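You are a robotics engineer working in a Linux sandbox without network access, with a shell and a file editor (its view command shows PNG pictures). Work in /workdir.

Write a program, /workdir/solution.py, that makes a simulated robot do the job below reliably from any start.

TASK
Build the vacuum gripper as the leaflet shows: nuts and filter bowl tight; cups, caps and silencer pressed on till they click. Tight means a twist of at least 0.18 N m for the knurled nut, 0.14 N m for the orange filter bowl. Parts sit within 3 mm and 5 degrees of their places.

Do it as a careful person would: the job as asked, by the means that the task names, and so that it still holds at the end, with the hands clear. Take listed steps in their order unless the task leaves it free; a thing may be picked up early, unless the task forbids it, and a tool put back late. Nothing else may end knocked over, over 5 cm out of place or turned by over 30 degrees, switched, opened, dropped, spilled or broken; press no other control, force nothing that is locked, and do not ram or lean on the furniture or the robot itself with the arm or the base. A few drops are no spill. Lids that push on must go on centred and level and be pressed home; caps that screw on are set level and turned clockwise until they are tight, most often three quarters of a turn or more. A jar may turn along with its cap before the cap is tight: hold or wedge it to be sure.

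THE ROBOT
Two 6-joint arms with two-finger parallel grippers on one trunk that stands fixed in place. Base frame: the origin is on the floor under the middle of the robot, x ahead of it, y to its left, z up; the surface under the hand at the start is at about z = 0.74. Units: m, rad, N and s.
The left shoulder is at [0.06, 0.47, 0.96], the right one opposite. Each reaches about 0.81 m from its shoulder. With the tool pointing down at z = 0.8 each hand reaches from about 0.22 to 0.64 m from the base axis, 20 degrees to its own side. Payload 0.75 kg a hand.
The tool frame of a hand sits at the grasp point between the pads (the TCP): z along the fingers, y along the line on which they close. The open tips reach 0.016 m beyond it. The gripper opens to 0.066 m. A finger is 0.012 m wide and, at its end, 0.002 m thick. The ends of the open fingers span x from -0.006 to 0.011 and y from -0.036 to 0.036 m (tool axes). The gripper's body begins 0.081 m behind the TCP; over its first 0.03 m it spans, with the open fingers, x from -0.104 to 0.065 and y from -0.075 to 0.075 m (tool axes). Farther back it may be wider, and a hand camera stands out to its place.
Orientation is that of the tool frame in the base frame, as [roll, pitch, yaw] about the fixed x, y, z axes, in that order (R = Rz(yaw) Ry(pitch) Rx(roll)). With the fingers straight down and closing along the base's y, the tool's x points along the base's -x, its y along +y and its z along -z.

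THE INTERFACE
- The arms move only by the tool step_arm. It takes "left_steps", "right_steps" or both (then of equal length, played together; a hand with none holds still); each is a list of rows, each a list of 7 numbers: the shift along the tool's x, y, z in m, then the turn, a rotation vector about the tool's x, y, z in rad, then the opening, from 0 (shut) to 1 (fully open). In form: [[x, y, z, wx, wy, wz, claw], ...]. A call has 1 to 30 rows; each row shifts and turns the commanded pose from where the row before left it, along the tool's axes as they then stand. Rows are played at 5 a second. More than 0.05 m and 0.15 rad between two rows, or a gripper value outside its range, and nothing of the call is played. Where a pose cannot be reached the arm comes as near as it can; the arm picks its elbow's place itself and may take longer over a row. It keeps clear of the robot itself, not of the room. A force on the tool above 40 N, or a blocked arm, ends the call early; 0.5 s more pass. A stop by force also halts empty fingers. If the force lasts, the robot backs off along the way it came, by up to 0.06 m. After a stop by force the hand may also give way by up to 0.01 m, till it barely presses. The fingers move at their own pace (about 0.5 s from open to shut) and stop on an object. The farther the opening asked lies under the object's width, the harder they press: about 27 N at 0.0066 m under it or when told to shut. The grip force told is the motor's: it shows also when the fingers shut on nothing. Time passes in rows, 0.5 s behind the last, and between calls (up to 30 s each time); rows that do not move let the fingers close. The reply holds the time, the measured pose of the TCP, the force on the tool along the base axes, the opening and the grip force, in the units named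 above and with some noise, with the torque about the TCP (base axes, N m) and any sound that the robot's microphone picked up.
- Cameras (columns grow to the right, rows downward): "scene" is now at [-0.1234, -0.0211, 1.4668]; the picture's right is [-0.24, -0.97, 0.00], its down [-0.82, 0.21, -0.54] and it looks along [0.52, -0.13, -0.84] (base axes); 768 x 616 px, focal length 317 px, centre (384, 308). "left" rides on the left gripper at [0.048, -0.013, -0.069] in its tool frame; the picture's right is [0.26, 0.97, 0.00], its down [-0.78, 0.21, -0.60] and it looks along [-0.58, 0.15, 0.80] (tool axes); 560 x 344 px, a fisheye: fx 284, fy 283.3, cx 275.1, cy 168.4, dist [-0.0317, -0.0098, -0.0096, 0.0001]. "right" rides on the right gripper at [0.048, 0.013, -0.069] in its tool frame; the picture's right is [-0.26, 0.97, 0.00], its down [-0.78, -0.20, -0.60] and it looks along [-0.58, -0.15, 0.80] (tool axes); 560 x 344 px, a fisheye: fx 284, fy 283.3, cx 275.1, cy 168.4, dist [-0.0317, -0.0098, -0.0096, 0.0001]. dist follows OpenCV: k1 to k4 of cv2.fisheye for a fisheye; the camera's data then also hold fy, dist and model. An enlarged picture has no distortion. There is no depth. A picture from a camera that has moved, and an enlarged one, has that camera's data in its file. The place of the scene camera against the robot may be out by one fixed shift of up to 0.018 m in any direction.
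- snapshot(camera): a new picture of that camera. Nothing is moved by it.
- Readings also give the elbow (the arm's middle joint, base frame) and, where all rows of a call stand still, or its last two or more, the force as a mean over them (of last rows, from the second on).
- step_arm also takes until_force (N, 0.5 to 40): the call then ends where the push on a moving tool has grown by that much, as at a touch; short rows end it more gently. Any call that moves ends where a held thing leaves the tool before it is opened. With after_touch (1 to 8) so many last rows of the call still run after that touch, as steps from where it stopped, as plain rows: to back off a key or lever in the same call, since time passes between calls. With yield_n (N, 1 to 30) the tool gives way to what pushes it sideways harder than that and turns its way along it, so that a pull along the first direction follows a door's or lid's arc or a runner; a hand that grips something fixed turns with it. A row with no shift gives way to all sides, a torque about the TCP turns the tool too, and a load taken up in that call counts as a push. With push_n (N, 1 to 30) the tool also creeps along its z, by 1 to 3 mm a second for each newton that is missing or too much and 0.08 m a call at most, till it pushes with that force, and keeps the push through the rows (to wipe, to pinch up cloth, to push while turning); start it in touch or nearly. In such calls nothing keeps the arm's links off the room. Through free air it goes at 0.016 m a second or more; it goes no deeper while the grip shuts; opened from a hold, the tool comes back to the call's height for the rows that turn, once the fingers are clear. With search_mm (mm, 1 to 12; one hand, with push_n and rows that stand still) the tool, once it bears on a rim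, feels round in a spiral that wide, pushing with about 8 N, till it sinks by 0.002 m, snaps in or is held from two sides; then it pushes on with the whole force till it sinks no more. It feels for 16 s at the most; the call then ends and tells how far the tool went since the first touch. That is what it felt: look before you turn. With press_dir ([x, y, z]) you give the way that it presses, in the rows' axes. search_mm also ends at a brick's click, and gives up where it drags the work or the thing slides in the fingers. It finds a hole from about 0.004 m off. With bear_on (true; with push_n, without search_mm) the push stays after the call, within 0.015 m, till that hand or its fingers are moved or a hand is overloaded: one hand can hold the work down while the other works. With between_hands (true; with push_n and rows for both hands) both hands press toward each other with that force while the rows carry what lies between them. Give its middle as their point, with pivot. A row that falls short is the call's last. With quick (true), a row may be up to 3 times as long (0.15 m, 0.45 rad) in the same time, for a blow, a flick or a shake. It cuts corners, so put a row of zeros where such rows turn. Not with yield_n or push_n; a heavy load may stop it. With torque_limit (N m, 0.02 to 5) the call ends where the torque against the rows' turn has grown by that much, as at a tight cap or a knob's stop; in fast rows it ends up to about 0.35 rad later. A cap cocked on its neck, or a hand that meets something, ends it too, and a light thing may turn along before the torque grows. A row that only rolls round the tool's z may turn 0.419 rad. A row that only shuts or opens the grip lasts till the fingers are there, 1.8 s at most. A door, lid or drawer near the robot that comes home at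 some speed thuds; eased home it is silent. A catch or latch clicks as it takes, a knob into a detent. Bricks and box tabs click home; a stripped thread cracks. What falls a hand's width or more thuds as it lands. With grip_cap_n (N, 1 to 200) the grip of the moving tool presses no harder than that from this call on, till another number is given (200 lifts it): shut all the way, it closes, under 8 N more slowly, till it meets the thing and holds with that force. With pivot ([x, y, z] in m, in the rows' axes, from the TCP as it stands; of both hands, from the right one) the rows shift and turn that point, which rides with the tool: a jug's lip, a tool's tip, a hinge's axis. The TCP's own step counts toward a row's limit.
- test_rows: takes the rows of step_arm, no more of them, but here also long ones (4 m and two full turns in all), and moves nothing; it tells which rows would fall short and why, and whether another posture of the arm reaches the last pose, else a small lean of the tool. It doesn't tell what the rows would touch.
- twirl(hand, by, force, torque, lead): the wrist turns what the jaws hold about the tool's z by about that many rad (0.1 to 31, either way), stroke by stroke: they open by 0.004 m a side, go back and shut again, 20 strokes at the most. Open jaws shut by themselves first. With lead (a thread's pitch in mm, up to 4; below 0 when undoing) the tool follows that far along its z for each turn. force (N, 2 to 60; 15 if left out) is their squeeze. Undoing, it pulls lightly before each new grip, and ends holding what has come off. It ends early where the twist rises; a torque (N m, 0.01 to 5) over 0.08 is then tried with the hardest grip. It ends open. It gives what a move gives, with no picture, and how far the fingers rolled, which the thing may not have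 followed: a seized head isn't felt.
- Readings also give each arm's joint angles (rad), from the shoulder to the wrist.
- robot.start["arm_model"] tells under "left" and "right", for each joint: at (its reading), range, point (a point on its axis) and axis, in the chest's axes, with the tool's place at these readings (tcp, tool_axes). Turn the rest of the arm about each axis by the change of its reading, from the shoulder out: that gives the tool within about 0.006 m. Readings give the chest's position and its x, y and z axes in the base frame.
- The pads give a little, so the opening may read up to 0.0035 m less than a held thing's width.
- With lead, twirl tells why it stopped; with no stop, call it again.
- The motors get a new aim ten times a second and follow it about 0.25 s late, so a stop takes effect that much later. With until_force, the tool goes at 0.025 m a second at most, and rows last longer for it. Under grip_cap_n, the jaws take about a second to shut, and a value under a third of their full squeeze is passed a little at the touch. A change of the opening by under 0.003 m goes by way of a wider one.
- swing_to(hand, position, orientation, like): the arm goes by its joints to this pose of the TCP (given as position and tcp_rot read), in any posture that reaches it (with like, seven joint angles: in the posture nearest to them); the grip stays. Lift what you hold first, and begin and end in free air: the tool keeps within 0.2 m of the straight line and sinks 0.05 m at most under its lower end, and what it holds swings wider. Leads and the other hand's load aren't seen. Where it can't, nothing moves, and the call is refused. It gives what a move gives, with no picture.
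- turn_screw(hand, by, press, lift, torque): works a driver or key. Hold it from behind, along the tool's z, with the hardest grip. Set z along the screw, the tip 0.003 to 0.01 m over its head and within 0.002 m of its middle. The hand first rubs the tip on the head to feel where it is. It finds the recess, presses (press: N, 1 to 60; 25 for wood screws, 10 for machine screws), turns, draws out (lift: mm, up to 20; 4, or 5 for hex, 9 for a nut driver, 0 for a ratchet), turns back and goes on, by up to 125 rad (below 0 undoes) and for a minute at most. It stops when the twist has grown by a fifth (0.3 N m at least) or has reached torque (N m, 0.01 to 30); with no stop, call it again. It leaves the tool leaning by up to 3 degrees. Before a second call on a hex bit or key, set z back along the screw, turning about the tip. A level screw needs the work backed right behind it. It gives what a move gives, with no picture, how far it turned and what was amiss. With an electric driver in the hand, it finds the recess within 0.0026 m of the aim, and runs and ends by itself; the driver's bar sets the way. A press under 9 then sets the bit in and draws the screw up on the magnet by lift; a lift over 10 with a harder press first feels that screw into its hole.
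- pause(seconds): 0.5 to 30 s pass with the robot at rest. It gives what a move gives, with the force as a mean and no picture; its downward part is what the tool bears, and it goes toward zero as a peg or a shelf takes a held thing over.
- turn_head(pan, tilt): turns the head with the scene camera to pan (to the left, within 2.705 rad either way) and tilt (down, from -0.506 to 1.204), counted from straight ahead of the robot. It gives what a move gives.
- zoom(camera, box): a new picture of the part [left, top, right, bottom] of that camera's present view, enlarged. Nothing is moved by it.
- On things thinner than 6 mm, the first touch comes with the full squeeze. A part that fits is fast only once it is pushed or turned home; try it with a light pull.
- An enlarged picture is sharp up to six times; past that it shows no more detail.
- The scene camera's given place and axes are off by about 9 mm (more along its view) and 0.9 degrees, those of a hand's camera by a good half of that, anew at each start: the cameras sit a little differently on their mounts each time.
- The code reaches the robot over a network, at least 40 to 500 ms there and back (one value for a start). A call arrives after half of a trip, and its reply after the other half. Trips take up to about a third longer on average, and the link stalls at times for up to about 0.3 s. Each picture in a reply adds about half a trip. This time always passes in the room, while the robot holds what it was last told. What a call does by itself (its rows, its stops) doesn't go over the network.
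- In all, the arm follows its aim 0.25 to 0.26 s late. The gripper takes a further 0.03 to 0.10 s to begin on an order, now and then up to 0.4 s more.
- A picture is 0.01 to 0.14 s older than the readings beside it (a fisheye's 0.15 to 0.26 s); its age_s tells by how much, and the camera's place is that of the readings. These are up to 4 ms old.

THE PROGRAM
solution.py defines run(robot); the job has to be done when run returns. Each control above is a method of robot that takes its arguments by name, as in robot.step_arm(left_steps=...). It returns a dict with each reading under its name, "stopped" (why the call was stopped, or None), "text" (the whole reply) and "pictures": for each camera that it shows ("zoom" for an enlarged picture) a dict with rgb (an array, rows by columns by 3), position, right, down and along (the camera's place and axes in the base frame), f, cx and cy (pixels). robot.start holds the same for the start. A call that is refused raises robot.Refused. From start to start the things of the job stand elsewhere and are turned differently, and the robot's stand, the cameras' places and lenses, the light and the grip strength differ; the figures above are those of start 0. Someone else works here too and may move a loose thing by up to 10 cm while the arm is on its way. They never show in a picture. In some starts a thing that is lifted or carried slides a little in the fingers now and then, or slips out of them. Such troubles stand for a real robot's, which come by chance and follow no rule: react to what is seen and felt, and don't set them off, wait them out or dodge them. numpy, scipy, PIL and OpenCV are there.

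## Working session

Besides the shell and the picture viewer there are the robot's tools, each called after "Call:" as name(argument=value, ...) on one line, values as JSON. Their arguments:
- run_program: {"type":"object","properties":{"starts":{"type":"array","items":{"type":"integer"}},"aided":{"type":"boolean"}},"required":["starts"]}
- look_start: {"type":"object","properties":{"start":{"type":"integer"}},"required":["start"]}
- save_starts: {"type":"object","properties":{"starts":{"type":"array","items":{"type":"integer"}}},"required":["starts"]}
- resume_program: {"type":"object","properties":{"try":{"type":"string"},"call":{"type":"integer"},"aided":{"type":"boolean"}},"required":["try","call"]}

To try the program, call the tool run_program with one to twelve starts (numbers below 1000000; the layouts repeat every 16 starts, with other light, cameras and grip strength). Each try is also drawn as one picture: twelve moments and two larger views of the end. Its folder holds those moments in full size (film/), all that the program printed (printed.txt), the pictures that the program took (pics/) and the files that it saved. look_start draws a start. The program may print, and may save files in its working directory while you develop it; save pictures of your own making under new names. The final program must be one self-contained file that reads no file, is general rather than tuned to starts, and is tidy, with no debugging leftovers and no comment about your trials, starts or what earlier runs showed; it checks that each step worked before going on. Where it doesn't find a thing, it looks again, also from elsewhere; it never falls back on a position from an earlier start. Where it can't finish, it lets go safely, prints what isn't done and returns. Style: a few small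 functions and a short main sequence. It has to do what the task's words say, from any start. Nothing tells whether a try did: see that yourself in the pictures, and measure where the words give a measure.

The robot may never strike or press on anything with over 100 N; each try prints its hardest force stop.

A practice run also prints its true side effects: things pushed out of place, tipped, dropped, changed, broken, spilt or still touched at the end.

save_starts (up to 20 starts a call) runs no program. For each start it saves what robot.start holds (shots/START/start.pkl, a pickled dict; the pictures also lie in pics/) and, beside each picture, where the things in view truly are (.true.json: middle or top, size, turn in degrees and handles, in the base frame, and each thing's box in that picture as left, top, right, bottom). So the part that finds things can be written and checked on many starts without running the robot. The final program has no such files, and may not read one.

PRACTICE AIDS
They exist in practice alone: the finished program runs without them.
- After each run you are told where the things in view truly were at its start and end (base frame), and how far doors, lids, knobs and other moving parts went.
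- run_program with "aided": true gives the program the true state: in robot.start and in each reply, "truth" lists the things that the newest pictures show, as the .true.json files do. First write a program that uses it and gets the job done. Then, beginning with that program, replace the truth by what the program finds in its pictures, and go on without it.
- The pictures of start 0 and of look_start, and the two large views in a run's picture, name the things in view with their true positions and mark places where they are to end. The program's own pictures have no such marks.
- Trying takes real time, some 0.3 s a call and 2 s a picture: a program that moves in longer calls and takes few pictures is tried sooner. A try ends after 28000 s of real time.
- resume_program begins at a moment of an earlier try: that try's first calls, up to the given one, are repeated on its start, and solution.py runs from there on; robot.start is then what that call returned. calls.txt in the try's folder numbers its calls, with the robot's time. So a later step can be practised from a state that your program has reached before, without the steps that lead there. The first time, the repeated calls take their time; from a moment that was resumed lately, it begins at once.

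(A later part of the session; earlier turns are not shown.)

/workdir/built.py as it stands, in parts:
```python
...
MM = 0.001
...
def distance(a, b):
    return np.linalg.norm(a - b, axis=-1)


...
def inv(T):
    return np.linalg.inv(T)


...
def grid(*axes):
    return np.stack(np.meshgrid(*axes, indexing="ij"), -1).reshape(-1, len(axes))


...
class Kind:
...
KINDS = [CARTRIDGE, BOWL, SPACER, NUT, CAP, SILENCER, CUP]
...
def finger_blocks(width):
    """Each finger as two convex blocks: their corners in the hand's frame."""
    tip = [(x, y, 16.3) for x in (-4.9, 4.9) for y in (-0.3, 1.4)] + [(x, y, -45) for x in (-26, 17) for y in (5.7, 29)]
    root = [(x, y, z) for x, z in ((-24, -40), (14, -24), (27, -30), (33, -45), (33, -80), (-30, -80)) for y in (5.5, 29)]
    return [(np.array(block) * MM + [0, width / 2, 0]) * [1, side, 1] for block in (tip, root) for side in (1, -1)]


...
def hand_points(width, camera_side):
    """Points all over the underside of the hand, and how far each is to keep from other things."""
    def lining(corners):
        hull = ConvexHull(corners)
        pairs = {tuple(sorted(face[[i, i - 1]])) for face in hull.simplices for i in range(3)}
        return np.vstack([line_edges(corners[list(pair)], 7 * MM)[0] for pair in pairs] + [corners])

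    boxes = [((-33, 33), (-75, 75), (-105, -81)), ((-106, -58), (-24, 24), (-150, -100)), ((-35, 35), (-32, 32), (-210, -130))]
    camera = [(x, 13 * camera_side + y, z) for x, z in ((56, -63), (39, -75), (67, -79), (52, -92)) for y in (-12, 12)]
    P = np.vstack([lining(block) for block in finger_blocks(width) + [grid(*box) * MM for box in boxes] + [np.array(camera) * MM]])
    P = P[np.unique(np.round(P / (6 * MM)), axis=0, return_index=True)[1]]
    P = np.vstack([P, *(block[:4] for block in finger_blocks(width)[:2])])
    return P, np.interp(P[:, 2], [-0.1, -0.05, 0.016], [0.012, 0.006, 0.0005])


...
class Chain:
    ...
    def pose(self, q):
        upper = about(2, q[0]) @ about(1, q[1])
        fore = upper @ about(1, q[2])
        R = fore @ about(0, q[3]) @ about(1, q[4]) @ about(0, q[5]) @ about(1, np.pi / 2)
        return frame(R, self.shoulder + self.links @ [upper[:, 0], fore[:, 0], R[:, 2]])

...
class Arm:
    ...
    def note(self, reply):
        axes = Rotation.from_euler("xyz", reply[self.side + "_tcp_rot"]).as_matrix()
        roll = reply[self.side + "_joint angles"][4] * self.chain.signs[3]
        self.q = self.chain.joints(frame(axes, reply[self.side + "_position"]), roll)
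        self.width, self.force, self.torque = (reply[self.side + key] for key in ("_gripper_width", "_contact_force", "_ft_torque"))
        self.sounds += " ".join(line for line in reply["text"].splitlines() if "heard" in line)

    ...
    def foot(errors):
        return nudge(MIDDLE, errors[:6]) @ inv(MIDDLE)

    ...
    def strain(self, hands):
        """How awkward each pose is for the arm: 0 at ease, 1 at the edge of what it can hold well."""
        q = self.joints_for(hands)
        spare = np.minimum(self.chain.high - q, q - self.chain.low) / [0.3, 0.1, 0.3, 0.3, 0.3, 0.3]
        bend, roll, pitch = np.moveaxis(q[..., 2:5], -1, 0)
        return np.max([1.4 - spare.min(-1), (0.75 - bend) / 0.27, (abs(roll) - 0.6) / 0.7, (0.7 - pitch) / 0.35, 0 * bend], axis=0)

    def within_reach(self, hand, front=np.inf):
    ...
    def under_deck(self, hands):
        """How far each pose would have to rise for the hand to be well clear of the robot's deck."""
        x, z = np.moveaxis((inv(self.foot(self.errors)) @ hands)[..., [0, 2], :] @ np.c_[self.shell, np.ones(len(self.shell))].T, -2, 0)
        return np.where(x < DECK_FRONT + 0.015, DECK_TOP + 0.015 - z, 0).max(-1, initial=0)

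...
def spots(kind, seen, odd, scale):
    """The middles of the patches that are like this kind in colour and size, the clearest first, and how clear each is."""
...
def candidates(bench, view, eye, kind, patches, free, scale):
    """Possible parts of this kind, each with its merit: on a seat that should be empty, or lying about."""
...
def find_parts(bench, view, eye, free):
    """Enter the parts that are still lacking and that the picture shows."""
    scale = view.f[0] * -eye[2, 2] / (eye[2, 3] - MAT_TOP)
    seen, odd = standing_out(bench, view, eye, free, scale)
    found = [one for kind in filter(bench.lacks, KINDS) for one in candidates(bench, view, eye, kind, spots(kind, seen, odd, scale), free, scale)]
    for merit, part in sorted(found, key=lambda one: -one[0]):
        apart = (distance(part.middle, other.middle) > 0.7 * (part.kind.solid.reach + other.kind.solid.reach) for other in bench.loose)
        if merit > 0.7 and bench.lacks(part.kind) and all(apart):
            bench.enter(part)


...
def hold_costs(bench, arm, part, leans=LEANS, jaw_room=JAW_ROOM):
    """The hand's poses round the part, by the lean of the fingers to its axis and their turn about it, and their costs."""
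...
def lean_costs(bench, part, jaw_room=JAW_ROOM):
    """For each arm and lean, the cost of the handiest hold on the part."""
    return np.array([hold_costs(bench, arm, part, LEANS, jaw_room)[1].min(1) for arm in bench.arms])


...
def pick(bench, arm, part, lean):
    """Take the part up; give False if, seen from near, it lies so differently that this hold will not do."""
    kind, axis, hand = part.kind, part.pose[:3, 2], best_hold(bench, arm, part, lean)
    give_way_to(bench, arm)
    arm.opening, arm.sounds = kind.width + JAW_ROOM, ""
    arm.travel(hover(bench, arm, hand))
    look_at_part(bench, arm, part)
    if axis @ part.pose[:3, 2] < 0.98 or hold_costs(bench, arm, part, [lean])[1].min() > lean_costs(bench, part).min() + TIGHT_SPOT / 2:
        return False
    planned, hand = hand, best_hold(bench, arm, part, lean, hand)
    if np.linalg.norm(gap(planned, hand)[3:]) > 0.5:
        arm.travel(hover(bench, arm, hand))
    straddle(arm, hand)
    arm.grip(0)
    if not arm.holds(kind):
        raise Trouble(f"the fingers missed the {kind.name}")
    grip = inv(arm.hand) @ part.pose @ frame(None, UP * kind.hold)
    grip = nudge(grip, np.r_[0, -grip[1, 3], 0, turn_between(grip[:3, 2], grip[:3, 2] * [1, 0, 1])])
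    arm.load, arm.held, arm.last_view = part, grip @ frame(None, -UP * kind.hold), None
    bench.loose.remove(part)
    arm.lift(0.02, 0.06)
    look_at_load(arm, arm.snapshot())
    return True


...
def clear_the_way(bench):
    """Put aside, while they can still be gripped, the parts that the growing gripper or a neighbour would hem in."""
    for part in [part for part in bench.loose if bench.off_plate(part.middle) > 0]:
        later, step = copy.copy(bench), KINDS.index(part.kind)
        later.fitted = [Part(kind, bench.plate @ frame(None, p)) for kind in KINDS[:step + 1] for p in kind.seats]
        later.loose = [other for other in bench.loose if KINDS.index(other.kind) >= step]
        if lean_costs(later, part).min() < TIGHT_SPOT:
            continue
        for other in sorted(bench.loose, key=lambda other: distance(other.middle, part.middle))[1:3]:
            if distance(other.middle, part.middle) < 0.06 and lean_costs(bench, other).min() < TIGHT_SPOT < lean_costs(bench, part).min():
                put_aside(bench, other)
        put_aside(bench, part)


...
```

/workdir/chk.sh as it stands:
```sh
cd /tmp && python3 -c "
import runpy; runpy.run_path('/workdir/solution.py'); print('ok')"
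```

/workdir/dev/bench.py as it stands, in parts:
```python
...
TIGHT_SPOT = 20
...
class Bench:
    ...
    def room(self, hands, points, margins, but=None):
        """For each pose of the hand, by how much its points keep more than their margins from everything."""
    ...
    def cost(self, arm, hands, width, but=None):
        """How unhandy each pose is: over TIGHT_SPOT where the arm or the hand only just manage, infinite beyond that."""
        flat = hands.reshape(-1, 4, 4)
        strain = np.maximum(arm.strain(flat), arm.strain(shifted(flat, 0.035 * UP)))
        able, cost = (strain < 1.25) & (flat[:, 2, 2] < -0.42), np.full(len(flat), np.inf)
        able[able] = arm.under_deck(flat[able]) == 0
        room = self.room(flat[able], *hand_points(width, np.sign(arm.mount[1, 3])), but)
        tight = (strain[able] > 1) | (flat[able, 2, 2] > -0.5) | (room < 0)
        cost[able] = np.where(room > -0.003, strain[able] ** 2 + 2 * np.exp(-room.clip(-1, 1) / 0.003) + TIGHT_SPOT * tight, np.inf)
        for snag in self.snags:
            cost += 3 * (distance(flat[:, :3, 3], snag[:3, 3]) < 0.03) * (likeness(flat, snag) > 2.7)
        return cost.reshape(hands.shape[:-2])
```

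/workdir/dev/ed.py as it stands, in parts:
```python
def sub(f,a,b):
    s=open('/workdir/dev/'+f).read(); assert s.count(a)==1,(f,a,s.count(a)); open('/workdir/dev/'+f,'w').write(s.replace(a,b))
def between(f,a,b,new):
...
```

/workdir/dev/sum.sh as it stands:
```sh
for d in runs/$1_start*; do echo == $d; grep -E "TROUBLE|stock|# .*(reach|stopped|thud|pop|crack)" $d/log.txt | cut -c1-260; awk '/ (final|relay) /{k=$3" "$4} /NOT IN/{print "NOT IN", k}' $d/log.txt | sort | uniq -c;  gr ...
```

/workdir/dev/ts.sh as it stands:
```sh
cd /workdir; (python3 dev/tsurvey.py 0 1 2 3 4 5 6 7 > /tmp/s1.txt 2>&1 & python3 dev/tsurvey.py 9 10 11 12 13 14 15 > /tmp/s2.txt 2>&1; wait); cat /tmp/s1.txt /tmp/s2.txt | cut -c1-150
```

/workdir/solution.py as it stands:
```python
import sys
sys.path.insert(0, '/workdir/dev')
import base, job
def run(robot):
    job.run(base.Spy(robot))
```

```bash
cd /workdir; cat > /tmp/e.py <<'E'
import sys; sys.path.insert(0,'/workdir/dev')
from ed import *
sub('model.py','''    P = np.vstack([lining(block) for block in finger_blocks(width) + [grid(*box) * MM for box in boxes] + [np.array(camera) * MM]])
''','''    blocks = finger_blocks(width) + [grid(*box) * MM for box in boxes] + [np.array(camera) * MM]
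    P = np.vstack([lining(block) for block in blocks])
''')
sub('arm.py','''        self.width, self.force, self.torque = (reply[self.side + key] for key in ("_gripper_width", "_contact_force", "_ft_torque"))
''','''        self.width = reply[self.side + "_gripper_width"]
        self.force, self.torque = reply[self.side + "_contact_force"], reply[self.side + "_ft_torque"]
''')
sub('arm.py','''        return np.max([1.4 - spare.min(-1), (0.75 - bend) / 0.27, (abs(roll) - 0.6) / 0.7, (0.7 - pitch) / 0.35, 0 * bend], axis=0)
''','''        strains = [1.4 - spare.min(-1), (0.75 - bend) / 0.27, (abs(roll) - 0.6) / 0.7, (0.7 - pitch) / 0.35]
        return np.max(strains, axis=0).clip(0)
''')
sub('arm.py','''        x, z = np.moveaxis((inv(self.foot(self.errors)) @ hands)[..., [0, 2], :] @ np.c_[self.shell, np.ones(len(self.shell))].T, -2, 0)
''','''        shell = np.c_[self.shell, np.ones(len(self.shell))].T
        x, z = np.moveaxis((inv(self.foot(self.errors)) @ hands)[..., [0, 2], :] @ shell, -2, 0)
''')
sub('bench.py','''        cost[able] = np.where(room > -0.003, strain[able] ** 2 + 2 * np.exp(-room.clip(-1, 1) / 0.003) + TIGHT_SPOT * tight, np.inf)
''','''        cramp = np.where(room > -0.003, 2 * np.exp(-room.clip(-1, 1) / 0.003), np.inf)
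        cost[able] = strain[able] ** 2 + cramp + TIGHT_SPOT * tight
''')
sub('survey.py','''    found = [one for kind in filter(bench.lacks, KINDS) for one in candidates(bench, view, eye, kind, spots(kind, seen, odd, scale), free, scale)]
''','''    found = [one for kind in filter(bench.lacks, KINDS)
             for one in candidates(bench, view, eye, kind, spots(kind, seen, odd, scale), free, scale)]
''')
sub('survey.py','''        apart = (distance(part.middle, other.middle) > 0.7 * (part.kind.solid.reach + other.kind.solid.reach) for other in bench.loose)
''','''        apart = (distance(part.middle, other.middle) > 0.7 * (part.kind.solid.reach + other.kind.solid.reach)
                 for other in bench.loose)
''')
sub('job.py','''    if axis @ part.pose[:3, 2] < 0.98 or hold_costs(bench, arm, part, [lean])[1].min() > lean_costs(bench, part).min() + TIGHT_SPOT / 2:
''','''    cost = hold_costs(bench, arm, part, [lean])[1].min()
    if axis @ part.pose[:3, 2] < 0.98 or cost > lean_costs(bench, part).min() + TIGHT_SPOT / 2:
''')
sub('job.py','''            if distance(other.middle, part.middle) < 0.06 and lean_costs(bench, other).min() < TIGHT_SPOT < lean_costs(bench, part).min():
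''','''            near = distance(other.middle, part.middle) < 0.06
            if near and lean_costs(bench, other).min() < TIGHT_SPOT < lean_costs(bench, part).min():
''')
E
python3 /tmp/e.py; python3 dev/build.py; python3 dev/lint.py; sed -n 1285,1560p built.py
```

```text
1560 lines; longest 130
unused ['_', '__init__', 'run']
undefined set()
['    home. `colour` gives the ranges of log(red / green), log(blue / green) and log(green / the mat\'s green)."""', '    score, fits = np.tanh(np.log(outside / inside)).mean(1), []', '    r, g, b = np.moveaxis(np.log(rgb + 4.0), -1, 0)', '    return np.stack([r - g, b - g, g - np.log(MAT_COLOUR[1] + 4)], -1)']
154 functions
LEAD = PITCH / len(TURNS)


def hover(bench, arm, hand):
    """A pose clear of everything near, from which the fingers point at their place in the given pose."""
    posts = bench.posts()
    height = max(0.82, hand[2, 3] + 0.04, *posts[distance(posts[:, :2], hand[:2, 3]) < 0.14, 3] + 0.04)
    return arm.raised(shifted(hand, -hand[:3, 2] * min(0.12, (hand[2, 3] - height) / hand[2, 2])), height)


def straddle(arm, hand):
    """Bring the open fingers down from above to either side of a part."""
    arm.move(arm.raised(hand, arm.hand[2, 3]), shifted(hand, 0.028 * UP), pace=0.1)
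    arm.settle(shifted(hand, 0.02 * UP), 0.002)
    left = arm.lower(shifted(hand, 0.001 * UP), 0.007)
    if left > 0.004:
        raise Trouble("the fingers met something on their way down")


def pick(bench, arm, part, lean):
    """Take the part up; give False if, seen from near, it lies so differently that this hold will not do."""
    kind, axis, hand = part.kind, part.pose[:3, 2], best_hold(bench, arm, part, lean)
    give_way_to(bench, arm)
    arm.opening, arm.sounds = kind.width + JAW_ROOM, ""
    arm.travel(hover(bench, arm, hand))
    look_at_part(bench, arm, part)
    cost = hold_costs(bench, arm, part, [lean])[1].min()
    if axis @ part.pose[:3, 2] < 0.98 or cost > lean_costs(bench, part).min() + TIGHT_SPOT / 2:
        return False
    planned, hand = hand, best_hold(bench, arm, part, lean, hand)
    if np.linalg.norm(gap(planned, hand)[3:]) > 0.5:
        arm.travel(hover(bench, arm, hand))
    straddle(arm, hand)
    arm.grip(0)
    if not arm.holds(kind):
        raise Trouble(f"the fingers missed the {kind.name}")
    grip = inv(arm.hand) @ part.pose @ frame(None, UP * kind.hold)
    grip = nudge(grip, np.r_[0, -grip[1, 3], 0, turn_between(grip[:3, 2], grip[:3, 2] * [1, 0, 1])])
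    arm.load, arm.held, arm.last_view = part, grip @ frame(None, -UP * kind.hold), None
    bench.loose.remove(part)
    arm.lift(0.02, 0.06)
    look_at_load(arm, arm.snapshot())
    return True


def let_go(arm):
    """Stop pressing, open the fingers and draw them off; give the part, at the pose where it was left."""
    part = arm.load
    part.pose = arm.hand @ arm.held
    arm.play([arm.q + arm.sag + DRAG * [0, 0.7, 0, 0, 0, 0]])
    arm.grip(part.kind.width + 0.008)
    arm.load = None
    arm.lift(0.04)
    return part


def set_down(bench, arm, pose):
    hand = hand_for(bench, arm, pose)
    arm.travel(arm.raised(hand, hand[2, 3] + 0.03))
    look_at_load(arm, arm.snapshot())
    hand = hand_for(bench, arm, pose, hand)
    arm.settle(shifted(hand, 0.012 * UP), 0.003)
    arm.lower(shifted(hand, -0.003 * UP), 0.004, 0.004)
    part = let_go(arm)
    part.pose = shifted(pose, (part.middle - Part(part.kind, pose).middle) * [1, 1, 0])
    bench.loose.append(part)


def fetch(bench, parts, goals):
    """Get one of the parts into a hand that can bring it to a goal, by way of the mat if need be; give arm and goal."""
    for _ in range(7):
        part, arm, lean, pose = next_move(bench, parts, goals)
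        final = any(pose is goal for goal in goals)
        if pick(bench, arm, part, lean):
            if final:
                return arm, pose
            set_down(bench, arm, pose)
        parts = [part]
    raise Trouble(f"the {parts[0].kind.name} does not come to hand")


def put_aside(bench, part):
    set_down(bench, *fetch(bench, [part], [resting(part.kind, 0, 0, spot) for spot in free_spots(bench, part.kind)]))


def clear_the_way(bench):
    """Put aside, while they can still be gripped, the parts that the growing gripper or a neighbour would hem in."""
    for part in [part for part in bench.loose if bench.off_plate(part.middle) > 0]:
        later, step = copy.copy(bench), KINDS.index(part.kind)
        later.fitted = [Part(kind, bench.plate @ frame(None, p)) for kind in KINDS[:step + 1] for p in kind.seats]
        later.loose = [other for other in bench.loose if KINDS.index(other.kind) >= step]
        if lean_costs(later, part).min() < TIGHT_SPOT:
            continue
        for other in sorted(bench.loose, key=lambda other: distance(other.middle, part.middle))[1:3]:
            near = distance(other.middle, part.middle) < 0.06
            if near and lean_costs(bench, other).min() < TIGHT_SPOT < lean_costs(bench, part).min():
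                put_aside(bench, other)
        put_aside(bench, part)


def rub(arm, hand, height):
    """Rock the wrist so that the load circles on the rim it has met; give whether it sinks to this height over the pose."""
    here, reach = shifted(hand, -arm.miss(hand)[2] * UP), hand[:3, 2] * arm.chain.links[2]
    lag = arm.aim - arm.q
    for angles in np.arange(45).reshape(-1, 3) * np.pi / 6:
        swings = [turn_between(reach, reach + (2.5 + 0.1 * angle) * MM * about(2, angle)[0]) for angle in angles]
        arm.play([arm.joints_for(nudge(here, np.r_[rot(swing) @ reach - reach, swing]), arm.q[3]) + lag for swing in swings])
        if -arm.miss(hand)[2] < height:
            return True
    return False


def line_up(bench, arm, seat):
    """Lower the load onto its fitting, trying a little to each side if it stops on the rim; give the hand's pose at home."""
    kind, hand = arm.load.kind, hand_for(bench, arm, seat)
    arm.travel(arm.raised(hand, hand[2, 3] + kind.clear + 0.014))
    for peck in PECKS:
        look_at_load(arm, look_at_plate(bench, arm)[0])
        hand = hand_for(bench, arm, shifted(seat, peck), hand)
        arm.lower(shifted(hand, UP * (kind.rim - 0.006)), 0.003)
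        if arm.clicked or -arm.miss(hand)[2] < kind.rim - 0.0025 or kind is BOWL and rub(arm, hand, kind.rim - 0.0025):
            return hand
        arm.lift(kind.clear - kind.rim + 0.012, 0.05)
        arm.last_view = None
    raise Trouble(f"the {kind.name} does not go onto its fitting")


def put_on(bench, arm, seat):
    kind, hand = arm.load.kind, line_up(bench, arm, seat)
    if kind.clicks:
        arm.lower(shifted(hand, -0.01 * UP), 0.002, 0.014)
    else:
        arm.lower(shifted(hand, UP * (kind.thread - 0.003)), 0.005)
    part = let_go(arm)
    if not arm.clicked:
        part = look_at_seat(bench, arm, kind, seat)
    bench.enter(part, arm.clicked)
    if part in bench.loose:
        raise Trouble(f"the {kind.name} is not down on its seat")


def stroke(arm, kind, arc, pieces=1, limit=np.inf, opening=0):
    """Grip, turn along the arc, let go and return. Gives the wrist's torque after each piece of the turn, which ends
    where that is over the limit."""
    arm.grip(opening)
    if opening == 0 and not arm.holds(kind):
        raise Trouble(f"the fingers missed the {kind.name}")
    torques = []
    for piece in np.array_split(np.arange(1, len(arc)), pieces):
        arm.move(*shifted(arc[piece], -0.002 * UP))
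        torques.append(arm.torque[2])
        if torques[-1] > limit:
            break
    arm.grip(kind.width + TURNING_ROOM)
    arm.move(*arc[piece[-1] - 1:0:-3], arc[0], quick=True)
    arm.allow(arc[0], 0.5)
    arm.settle(arc[0], 0.0025)
    return np.array(torques)


def run_down(arm, part, arc):
    """Turn the part down its thread in long strokes, to just short of home."""
    straddle(arm, shifted(arc[0], UP * np.clip(part.slack - 0.002, 0, 0.006)))
    while (count := min(len(arc) - 1, int((part.slack - 0.0003) / LEAD))) > 2:
        raised = shifted(arc[:count + 1], UP * np.clip(part.slack - 0.002, 0, 0.006))
        part.slack -= count * LEAD
        stroke(arm, part.kind, raised)


def tighten(arm, part, start):
    """Turn step by step till the part has borne its twist in four grips, or twice that twist in two. A stroke with open
    fingers tells the friction in the joints. The bowl comes tight at once, so its steps are small."""
    kind, pieces, firm = part.kind, 12 if part.kind is BOWL else 4, 0
    arc = part.pose @ frame(about(2, np.linspace(0, -np.pi / 6, pieces + 1))) @ inv(part.pose) @ start
    friction = stroke(arm, kind, arc, pieces, opening=arm.opening).mean()
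    for _ in range(40):
        twists = stroke(arm, kind, arc, pieces, friction + 2 * kind.twist) - friction
        part.slack -= PITCH / 12 * len(twists) / pieces
        if part.slack < 0.00015:
            firm += np.clip(twists.max() // kind.twist, 0, 2)
        if firm >= 4:
            return
    raise Trouble(f"the {kind.name} does not come tight")


def screw_on(bench, part):
    kind, (arm, arc) = part.kind, turning_arc(bench, part)
    give_way_to(bench, arm)
    arm.opening, arm.sounds = kind.width + TURNING_ROOM, ""
    arm.travel(arm.raised(arc[0], arc[0][2, 3] + 0.05))
    height = look_at_seat(bench, arm, kind, part.pose).pose[2, 3] - part.pose[2, 3]
    if abs(height - part.slack) > 0.0012:
        part.slack = height - 0.001
    run_down(arm, part, arc)
    tighten(arm, part, arc[0])
    arm.lift(0.045)
    if look_at_seat(bench, arm, kind, part.pose).pose[2, 3] - part.pose[2, 3] > 0.002:
        raise Trouble(f"the {kind.name} has stuck short of home")
    part.fast = True


# ---------------------------------------------------------------- the job


def fit_all(bench, kind):
    """Fit all parts of one kind, the far row first so that the hand need not reach over finished ones."""
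    while True:
        for part in bench.fitted:
            if not part.fast:
                screw_on(bench, part)
        seats, parts = bench.empty_seats(kind), [part for part in bench.loose if part.kind is kind]
        if not seats:
            return
        if not parts:
            raise Trouble(f"no {kind.name} is to be seen")
        row = [seat for seat in seats if (inv(seats[0]) @ seat)[1, 3] > -0.03]
        put_on(bench, *fetch(bench, parts, row))


def put_down_anyhow(bench, arm):
    kind = arm.load.kind
    for tilt, heading, spot in itertools.product((0, np.pi / 2, np.pi), TURNS[::6], free_spots(bench, kind)):
        with contextlib.suppress(Trouble):
            if arm.load and arm.holds(kind):
                set_down(bench, arm, resting(kind, tilt, heading, spot))


def stand_back(bench):
    """Put down whatever is held, and take both arms out of the way."""
    for arm in bench.arms:
        if arm.load:
            put_down_anyhow(bench, arm)
        arm.load = None
        arm.grip(max(arm.opening, arm.width + 0.008))
        arm.park()


def undone(bench):
    return ([f"{kind.name} not fitted" for kind in KINDS for _ in bench.empty_seats(kind)]
            + [f"{part.kind.name} not tight" for part in bench.fitted if not part.fast])


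def build(bench):
    """Work through the leaflet; after any trouble, and at the end, stand back and see how things are."""
    least, fruitless = np.inf, 0
    while fruitless < 7:
        try:
            stand_back(bench)
            take_stock(bench)
            if not undone(bench):
                return
            clear_the_way(bench)
            for kind in KINDS:
                fit_all(bench, kind)
        except (Trouble, bench.robot.Refused) as trouble:
            print(f"Looking again, because {trouble}.")
            bench.snags.append(bench.tried)
        left = len(undone(bench)) + sum(len(bench.empty_seats(kind)) for kind in KINDS)
        least, fruitless = min(least, left), 0 if left < least else fruitless + 1


def run(robot):
    bench = Bench(robot)
    try:
        for arm in bench.arms:
            find_fingers(arm)
        find_bench(bench)
        calibrate(bench)
        build(bench)
    except (Trouble, robot.Refused) as trouble:
        print(f"Giving up, because {trouble}.")
    with contextlib.suppress(Trouble, robot.Refused):
        stand_back(bench)
    left = undone(bench) if bench.plate is not None else ["everything"]
    print("Not done: " + ", ".join(left) + "." if left else "The vacuum gripper is built.")
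```

```bash
cd /workdir; cp built.py solution.py; sh chk.sh; mkdir -p bak/dev033; cp dev/*.py built.py bak/dev033/
```

```text
ok
```

Call:
run_program(starts=[39,40,33,42], aided=false)

```text
start 39: the program ran to its end; ended at 4419 s after 3464 calls; force stops 0; side effects: none; picture: runs/033_start39/film.png
truly, at the start (base frame, m): blue spacer middle [0.434, 0.114, 0.756], turned -177.0 degrees; blue spacer middle [0.543, -0.172, 0.756], turned -176.0 degrees; blue spacer middle [0.283, -0.089, 0.756], turned 176.0 degrees; blue spacer middle [0.418, 0.258, 0.756], turned -38.0 degrees; filter cartridge middle [0.277, 0.062, 0.761], turned -60.0 degrees; knurled nut middle [0.286, 0.3, 0.754], turned 154.0 degrees; suction cup middle [0.278, 0.013, 0.761], turned -154.0 degrees; knurled nut middle [0.557, 0.132, 0.75], turned -3.0 degrees; suction cup middle [0.429, -0.169, 0.761], turned 38.0 degrees; knurled nut middle [0.344, 0.097, 0.754], turned -2.0 degrees; suction cup middle [0.338, -0.14, 0.761], turned 12.0 degrees; knurled nut middle [0.549, 0.022, 0.754], turned -114.0 degrees; suction cup middle [0.375, -0.325, 0.761], turned -118.0 degrees; red blanking cap middle [0.487, -0.316, 0.756], turned -3.0 degrees; red blanking cap middle [0.559, -0.029, 0.748], turned -158.0 degrees; orange filter bowl middle [0.528, 0.29, 0.764], turned -101.0 degrees
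truly, at the end (base frame, m): blue spacer middle [0.4, 0.058, 0.774], turned 91.0 degrees; blue spacer middle [0.4, -0.092, 0.774], turned 140.0 degrees; blue spacer middle [0.476, -0.093, 0.774], turned 86.0 degrees; knurled nut middle [0.4, 0.057, 0.788], turned -98.0 degrees; suction cup middle [0.28, 0.015, 0.761], turned -154.0 degrees; knurled nut middle [0.4, -0.092, 0.788], turned -64.0 degrees; suction cup middle [0.431, -0.167, 0.761], turned 38.0 degrees; knurled nut middle [0.476, 0.057, 0.788], turned 137.0 degrees; suction cup middle [0.34, -0.138, 0.761], turned 12.0 degrees; knurled nut middle [0.476, -0.093, 0.788], turned -43.0 degrees; suction cup middle [0.377, -0.323, 0.761], turned -118.0 degrees; red blanking cap middle [0.489, -0.314, 0.756], turned -3.0 degrees; red blanking cap middle [0.508, -0.379, 0.756], turned 60.0 degrees; orange filter bowl middle [0.438, 0.01, 0.783], turned -33.0 degrees; bronze silencer middle [0.304, -0.333, 0.766], turned 119.0 degrees; address label middle [0.514, -0.52, 0.815], turned -90.0 degrees
Looking again, because a pose was out of reach.
Looking again, because the nut is not on its seat.
Looking again, because the nut does not come tight.
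Looking again, because the nut does not come tight.
Looking again, because the nut does not come tight.
Looking again, because the nut does not come tight.
Looking again, because the nut does not come tight.
Looking again, because the nut does not come tight.
Looking again, because the nut does not come tight.
Looking again, because the nut does not come tight.
Not done: cap not fitted, cap not fitted, silencer not fitted, cup not fitted, cup not fitted, cup not fitted, cup not fitted, nut not tight.

start 40: the program ran to its end; ended at 2478 s after 1261 calls; force stops 0; side effects: none; picture: runs/033_start40/film.png
truly, at the start (base frame, m): blue spacer middle [0.439, 0.327, 0.756], turned -26.0 degrees; blue spacer middle [0.518, 0.316, 0.756], turned 71.0 degrees; blue spacer middle [0.346, 0.126, 0.756], turned 132.0 degrees; blue spacer middle [0.414, 0.096, 0.756], turned 81.0 degrees; filter cartridge middle [0.302, 0.114, 0.761], turned 118.0 degrees; knurled nut middle [0.366, -0.126, 0.754], turned 35.0 degrees; suction cup middle [0.303, -0.118, 0.761], turned 55.0 degrees; knurled nut middle [0.413, 0.218, 0.754], turned 146.0 degrees; suction cup middle [0.412, -0.301, 0.761], turned 159.0 degrees; knurled nut middle [0.297, 0.015, 0.754], turned -39.0 degrees; suction cup middle [0.579, -0.121, 0.761], turned -88.0 degrees; knurled nut middle [0.459, 0.266, 0.754], turned 85.0 degrees; suction cup middle [0.582, -0.312, 0.761], turned -23.0 degrees; red blanking cap middle [0.436, 0.051, 0.756], turned -97.0 degrees; red blanking cap middle [0.331, -0.177, 0.756], turned -102.0 degrees; orange filter bowl middle [0.371, -0.065, 0.764], turned -26.0 degrees
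truly, at the end (base frame, m): blue spacer middle [0.448, 0.005, 0.774], turned 14.0 degrees; blue spacer middle [0.525, 0.006, 0.774], turned -9.0 degrees; blue spacer middle [0.448, -0.144, 0.774], turned 41.0 degrees; blue spacer middle [0.524, -0.144, 0.774], turned -1.0 degrees; knurled nut middle [0.524, -0.144, 0.788], turned 97.0 degrees; suction cup middle [0.524, 0.006, 0.809], turned 101.0 degrees; knurled nut middle [0.524, 0.006, 0.788], turned -144.0 degrees; suction cup middle [0.448, -0.144, 0.809], turned -127.0 degrees; knurled nut middle [0.448, -0.144, 0.788], turned 45.0 degrees; suction cup middle [0.448, 0.006, 0.809], turned -27.0 degrees; knurled nut middle [0.448, 0.006, 0.788], turned 171.0 degrees; suction cup middle [0.524, -0.144, 0.809], turned 88.0 degrees; red blanking cap middle [0.442, -0.069, 0.778], turned -57.0 degrees; red blanking cap middle [0.53, -0.069, 0.778], turned 113.0 degrees; orange filter bowl middle [0.486, -0.041, 0.783], turned -158.0 degrees; bronze silencer middle [0.486, -0.099, 0.785], turned -145.0 degrees
The vacuum gripper is built.

start 33: the program ran to its end; ended at 2990 s after 1589 calls; force stops 0; side effects: none; picture: runs/033_start33/film.png
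truly, at the start (base frame, m): blue spacer middle [0.543, 0.237, 0.756], turned -100.0 degrees; blue spacer middle [0.583, 0.351, 0.756], turned 21.0 degrees; blue spacer middle [0.641, 0.26, 0.756], turned -7.0 degrees; blue spacer middle [0.67, 0.168, 0.749], turned 90.0 degrees; filter cartridge middle [0.443, 0.026, 0.761], turned -59.0 degrees; knurled nut middle [0.371, -0.099, 0.754], turned 131.0 degrees; suction cup middle [0.615, -0.356, 0.761], turned -71.0 degrees; knurled nut middle [0.495, 0.264, 0.754], turned 46.0 degrees; suction cup middle [0.647, -0.054, 0.761], turned 9.0 degrees; knurled nut middle [0.537, 0.169, 0.754], turned -164.0 degrees; suction cup middle [0.394, -0.031, 0.761], turned -110.0 degrees; knurled nut middle [0.348, 0.15, 0.754], turned 18.0 degrees; suction cup middle [0.421, -0.31, 0.761], turned 172.0 degrees; red blanking cap middle [0.428, -0.238, 0.756], turned -158.0 degrees; red blanking cap middle [0.384, 0.041, 0.756], turned -157.0 degrees; orange filter bowl middle [0.423, 0.32, 0.764], turned 146.0 degrees
truly, at the end (base frame, m): blue spacer middle [0.575, -0.094, 0.774], turned -151.0 degrees; blue spacer middle [0.499, 0.056, 0.774], turned -61.0 degrees; blue spacer middle [0.499, -0.094, 0.774], turned -174.0 degrees; knurled nut middle [0.575, -0.094, 0.788], turned -2.0 degrees; suction cup middle [0.575, -0.094, 0.809], turned -24.0 degrees; knurled nut middle [0.575, 0.056, 0.788], turned 145.0 degrees; suction cup middle [0.499, -0.094, 0.809], turned -52.0 degrees; knurled nut middle [0.499, 0.056, 0.788], turned 95.0 degrees; suction cup middle [0.575, 0.056, 0.809], turned -132.0 degrees; knurled nut middle [0.499, -0.094, 0.788], turned 13.0 degrees; suction cup middle [0.499, 0.056, 0.809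], turned -71.0 degrees; red blanking cap middle [0.581, -0.019, 0.778], turned 112.0 degrees; red blanking cap middle [0.493, -0.019, 0.778], turned -163.0 degrees; orange filter bowl middle [0.537, 0.009, 0.783], turned -141.0 degrees; bronze silencer middle [0.537, -0.049, 0.785], turned 153.0 degrees; brown mailer left front ear middle [0.394, -0.732, 0.741], turned to -0.0 degrees (shut 90.0, open 0.0)
truly, parts that move: brown mailer left front ear turns from 90 (shut) to 0 (open) degrees: -0 at the start, -0 to -0 on the way, -0 at the end
Looking again, because the filter bowl is not where it was.
The vacuum gripper is built.

start 42: the program ran to its end; ended at 1992 s after 1304 calls; force stops 0; side effects: none; picture: runs/033_start42/film.png
truly, at the start (base frame, m): blue spacer middle [0.385, -0.026, 0.756], turned 87.0 degrees; blue spacer middle [0.641, 0.224, 0.748], turned -62.0 degrees; blue spacer middle [0.395, 0.027, 0.756], turned 146.0 degrees; blue spacer middle [0.443, 0.209, 0.756], turned -168.0 degrees; filter cartridge middle [0.499, 0.167, 0.761], turned 104.0 degrees; knurled nut middle [0.336, -0.078, 0.754], turned 86.0 degrees; suction cup middle [0.577, -0.246, 0.761], turned -132.0 degrees; knurled nut middle [0.322, 0.232, 0.754], turned 13.0 degrees; suction cup middle [0.616, -0.336, 0.753], turned -10.0 degrees; knurled nut middle [0.584, 0.201, 0.754], turned -91.0 degrees; suction cup middle [0.34, -0.318, 0.761], turned -21.0 degrees; knurled nut middle [0.403, 0.257, 0.754], turned -155.0 degrees; suction cup middle [0.432, -0.277, 0.761], turned 10.0 degrees; red blanking cap middle [0.33, -0.012, 0.756], turned 118.0 degrees; red blanking cap middle [0.614, -0.172, 0.748], turned 90.0 degrees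; orange filter bowl middle [0.474, 0.358, 0.757], turned -3.0 degrees
truly, at the end (base frame, m): blue spacer middle [0.524, -0.145, 0.774], turned -32.0 degrees; blue spacer middle [0.449, -0.145, 0.774], turned -119.0 degrees; knurled nut middle [0.524, -0.145, 0.788], turned -100.0 degrees; suction cup middle [0.449, 0.005, 0.809], turned -26.0 degrees; knurled nut middle [0.525, 0.005, 0.788], turned 148.0 degrees; suction cup middle [0.524, -0.145, 0.809], turned 75.0 degrees; knurled nut middle [0.448, -0.145, 0.788], turned 157.0 degrees; suction cup middle [0.525, 0.005, 0.809], turned 106.0 degrees; knurled nut middle [0.449, 0.005, 0.788], turned -39.0 degrees; suction cup middle [0.448, -0.145, 0.809], turned 84.0 degrees; red blanking cap middle [0.53, -0.07, 0.778], turned 15.0 degrees; red blanking cap middle [0.442, -0.07, 0.778], turned -24.0 degrees; orange filter bowl middle [0.487, -0.042, 0.783], turned -122.0 degrees; bronze silencer middle [0.486, -0.1, 0.785], turned 77.0 degrees; brown mailer left inner wall middle [0.435, -0.706, 0.741], turned to 0.0 degrees (shut 90.0, open 0.0); address label middle [0.564, -0.57, 0.815], turned -90.0 degrees
truly, parts that move: brown mailer left inner wall turns from 90 (shut) to 0 (open) degrees: 0 at the start, 0 to 0 on the way, 0 at the end
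Looking again, because neither hand can bring the cap to its place.
The vacuum gripper is built.
```

```bash
cd /workdir; ls runs/033_start39 runs/033_start39/film; ls runs/033_start39/pics | grep png | tr '\n' ' '; awk '$4!="step_arm"' runs/033_start39/calls.txt | awk '{printf "%s:%s:%s ", $1,int($2),substr($4,1,4)}' | tail -c 3500
```

```text
runs/033_start39:
calls.txt
film
film.png
pics
printed.txt
solution.py

runs/033_start39/film:
00_0s.png
01_75s.png
02_191s.png
03_476s.png
04_812s.png
05_1117s.png
06_1534s.png
07_2091s.png
08_2705s.png
09_3327s.png
10_3883s.png
11_4419s.png
000_left.png 000_right.png 000_scene.png 004_zoom.png 009_zoom.png 011_scene.png 012_zoom.png 016_right.png 020_right.png 024_right.png 028_right.png 033_right.png 037_right.png 044_left.png 048_left.png 052_left.png 056_left.png 062_left.png 066_left.png 072_zoom.png 073_zoom.png 074_zoom.png 075_zoom.png 076_zoom.png 077_zoom.png 078_zoom.png 079_zoom.png 083_zoom.png 095_right.png 100_right.png 1010_zoom.png 1019_left.png 1023_left.png 1037_left.png 1039_zoom.png 1046_zoom.png 1047_zoom.png 1048_zoom.png 1049_zoom.png 1050_zoom.png 1051_zoom.png 1052_zoom.png 1053_zoom.png 1057_right.png 1059_zoom.png 116_zoom.png 129_left.png 134_left.png 1361_zoom.png 1362_zoom.png 1363_zoom.png 1364_zoom.png 1365_zoom.png 1366_zoom.png 1367_zoom.png 1368_zoom.png 1371_right.png 1373_zoom.png 149_zoom.png 159_left.png 165_left.png 1673_zoom.png 1674_zoom.png 1675_zoom.png 1676_zoom.png 1677_zoom.png 1678_zoom.png 1679_zoom.png 1680_zoom.png 1684_right.png 1686_zoom.png 180_left.png 182_zoom.png 187_zoom.png 197_left.png 1987_zoom.png 1988_zoom.png 1989_zoom.png 1990_zoom.png 1991_zoom.png 1992_zoom.png 1993_zoom.png 1994_zoom.png 1997_right.png 1999_zoom.png 200_left.png 223_left.png 225_zoom.png 2299_zoom.png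 229_left.png 2300_zoom.png 2301_zoom.png 2302_zoom.png 2303_zoom.png 2304_zoom.png 2305_zoom.png 2306_zoom.png 2311_right.png 2313_zoom.png 231_zoom.png 2614_zoom.png 2615_zoom.png 2616_zoom.png 2617_zoom.png 2618_zoom.png 2619_zoom.png 2620_zoom.png 2621_zoom.png 2624_right.png 2626_zoom.png 2925_zoom.png 2926_zoom.png 2927_zoom.png 2928_zoom.png 2929_zoom.png 2930_zoom.png 2931_zoom.png 2932_zoom.png 2935_right.png 2937_zoom.png 3235_zoom.png 3236_zoom.png 3237_zoom.png 3238_zoom.png 3239_zoom.png 3240_zoom.png 3241_zoom.png 3242_zoom.png 3245_right.png 3247_zoom.png 338_left.png 340_zoom.png 347_zoom.png 357_right.png 361_right.png 381_right.png 383_zoom.png 389_zoom.png 398_left.png 402_left.png 415_left.png 417_zoom.png 422_zoom.png 432_left.png 435_left.png 449_left.png 451_zoom.png 458_zoom.png 468_right.png 471_right.png 494_right.png 496_zoom.png 501_zoom.png 511_left.png 515_left.png 529_left.png 531_zoom.png 537_left.png 539_zoom.png 643_left.png 645_zoom.png 651_zoom.png 661_right.png 666_right.png 682_right.png 684_zoom.png 687_right.png 689_zoom.png 792_right.png 794_zoom.png 800_zoom.png 810_left.png 813_left.png 827_left.png 829_zoom.png 833_left.png 835_zoom.png 930_zoom.png 931_zoom.png 932_zoom.png 933_zoom.png 934_zoom.png 935_zoom.png 936_zoom.png 937_zoom.png 941_left.png 943_zoom.png 979_left.png 981_zoom.png 987_zoom.png 996_left.png 999_left.png 1:2:swin 4:4:zoom 5:6:swin 8:8:zoom 9:10:turn 10:10:snap 11:10:zoom 14:17:snap 17:23:snap 20:28:snap 23:34:snap 27:46:snap 30:51:snap 32:58:swin 35:65:snap 38:70:snap 41:74:snap 44:80:snap 48:92:snap 51:97:snap 53:104:swin 56:106:zoom 57:106:zoom 58:106:zoom 59:106:zoom 60:106:zoom 61:107:zoom 62:107:zoom 63:107:zoom 66:127:zoom 77:139:snap 81:149:snap 92:168:swin 95:175:zoom 106:191:snap 110:201:snap 124:228:zoom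 133:237:snap 138:254:snap 152:268:snap 154:269:zoom 158:282:zoom 167:291:snap 170:297:snap 192:318:snap 194:319:zoom 197:326:snap 199:327:zoom 300:467:snap 302:468:zoom 304:476:swin 308:485:zoom 318:496:snap 321:503:snap 341:522:snap 343:523:zoom 345:530:swin 348:536:zoom 357:545:snap 361:556:snap 373:568:snap 375:569:zoom 380:586:zoom 389:595:snap 392:602:snap 406:615:snap 408:616:zoom 410:624:swin 414:633:zoom 424:644:snap 427:650:snap 449:671:snap 451:672:zoom 453:679:swin 456:686:zoom 465:695:snap 469:709:snap 483:722:snap 485:723:zoom 490:738:snap 492:739:zoom 592:912:snap 594:913:zoom 596:921:swin 600:929:zoom 610:940:snap 614:953:snap 630:969:snap 632:970:zoom 635:974:snap 637:976:zoom 737:1152:snap 739:1153:zoom 742:1163:swin 745:1169:zoom 754:1178:snap 757:1185:snap 771:1198:snap 773:1199:zoom 777:1208:snap 779:1209:zoom 869:1382:swin 871:1383:zoom 872:1383:zoom 873:1383:zoom 874:1384:zoom 875:1384:zoom 876:1384:zoom 877:1384:zoom 878:1384:zoom 882:1404:snap 884:1405:zoom 920:1445:snap 922:1446:zoom 927:1465:zoom 936:1475:snap 939:1482:snap 950:1497:zoom 959:1509:snap 963:1518:snap 977:1531:snap 979:1532:zoom 983:1542:swin 985:1543:zoom 986:1543:zoom 987:1543:zoom 988:1543:zoom 989:1543:zoom 990:1543:zoom 991:1543:zoom 992:1544:zoom 996:1560:snap 998:1561:zoom 1295:1903:swin 1296:1903:zoom 1297:1903:zoom 1298:1903:zoom 1299:1903:zoom 1300:1903:zoom 1301:1903:zoom 1302:1903:zoom 1303:1904:zoom 1306:1918:snap 1308:1919:zoom 1604:2263:swin 1605:2263:zoom 1606:2264:zoom 1607:2264:zoom 1608:2264:zoom 1609:2264:zoom 1610:2264:zoom 1611:2264:zoom 1612:2264:zoom 1616:2283:snap 1618:2284:zoom 1915:2635:swin 1916:2635:zoom 1917:2635:zoom 1918:2636:zoom 1919:2636:zoom 1920:2636:zoom 1921:2636:zoom 1922:2636:zoom 1923:2636:zoom 1926:2650:snap 1928:2651:zoom 2225:2987:swin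 2226:2987:zoom 2227:2987:zoom 2228:2987:zoom 2229:2987:zoom 2230:2987:zoom 2231:2988:zoom 2232:2988:zoom 2233:2988:zoom 2237:3006:snap 2239:3007:zoom 2537:3340:swin 2538:3340:zoom 2539:3340:zoom 2540:3340:zoom 2541:3340:zoom 2542:3340:zoom 2543:3340:zoom 2544:3340:zoom 2545:3341:zoom 2548:3353:snap 2550:3354:zoom 2846:3699:swin 2847:3699:zoom 2848:3699:zoom 2849:3700:zoom 2850:3700:zoom 2851:3700:zoom 2852:3700:zoom 2853:3700:zoom 2854:3700:zoom 2857:3715:snap 2859:3716:zoom 3155:4062:swin 3156:4062:zoom 3157:4062:zoom 3158:4062:zoom 3159:4062:zoom 3160:4062:zoom 3161:4062:zoom 3162:4062:zoom 3163:4063:zoom 3166:4077:snap 3168:4078:zoom 3464:4418:swin 
```

View /workdir/runs/033_start39/film.png

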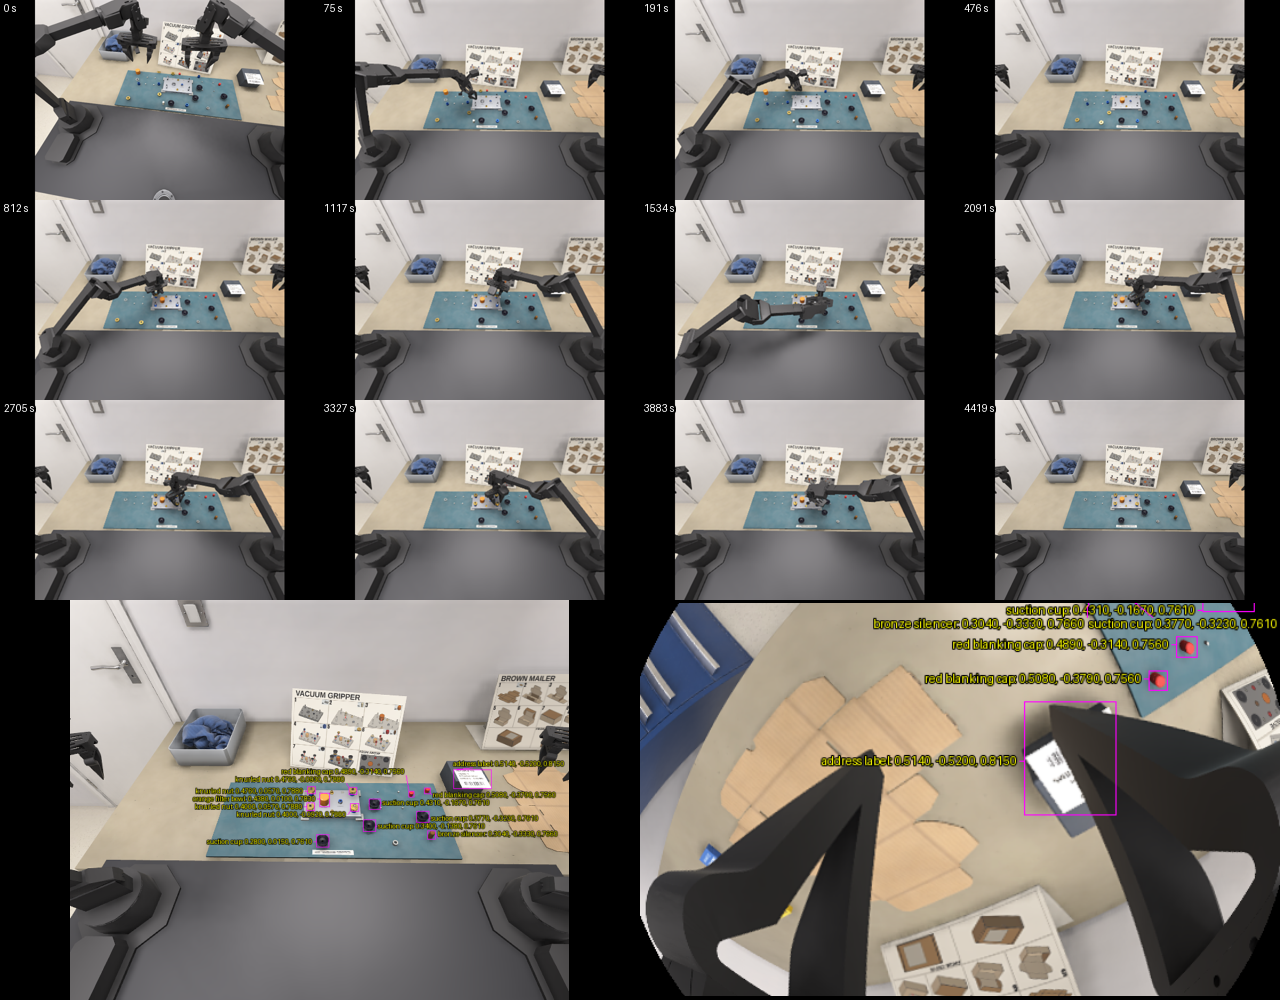

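```bash
cd /workdir/runs/033_start39/pics; python3 - <<'E'
import cv2,numpy as np
fs='981_zoom 987_zoom 996_left 999_left 1010_zoom 1019_left 1023_left 1037_left 1039_zoom 1057_right 1059_zoom 1373_zoom 1686_zoom 1999_zoom 3247_zoom'.split()
ims=[]
for f in fs:
    i=cv2.imread(f+'.png'); 
    if 'zoom' not in f: i=i[0:344,108:452]
    i=cv2.resize(i,(320,320),interpolation=cv2.INTER_AREA); cv2.putText(i,f,(4,16),0,.55,(0,255,255),2); ims.append(i)
cv2.imwrite('/tmp/a.png',np.vstack([np.hstack(ims[k:k+5]) for k in (0,5,10)]))
E
```

```text
(no output)
```

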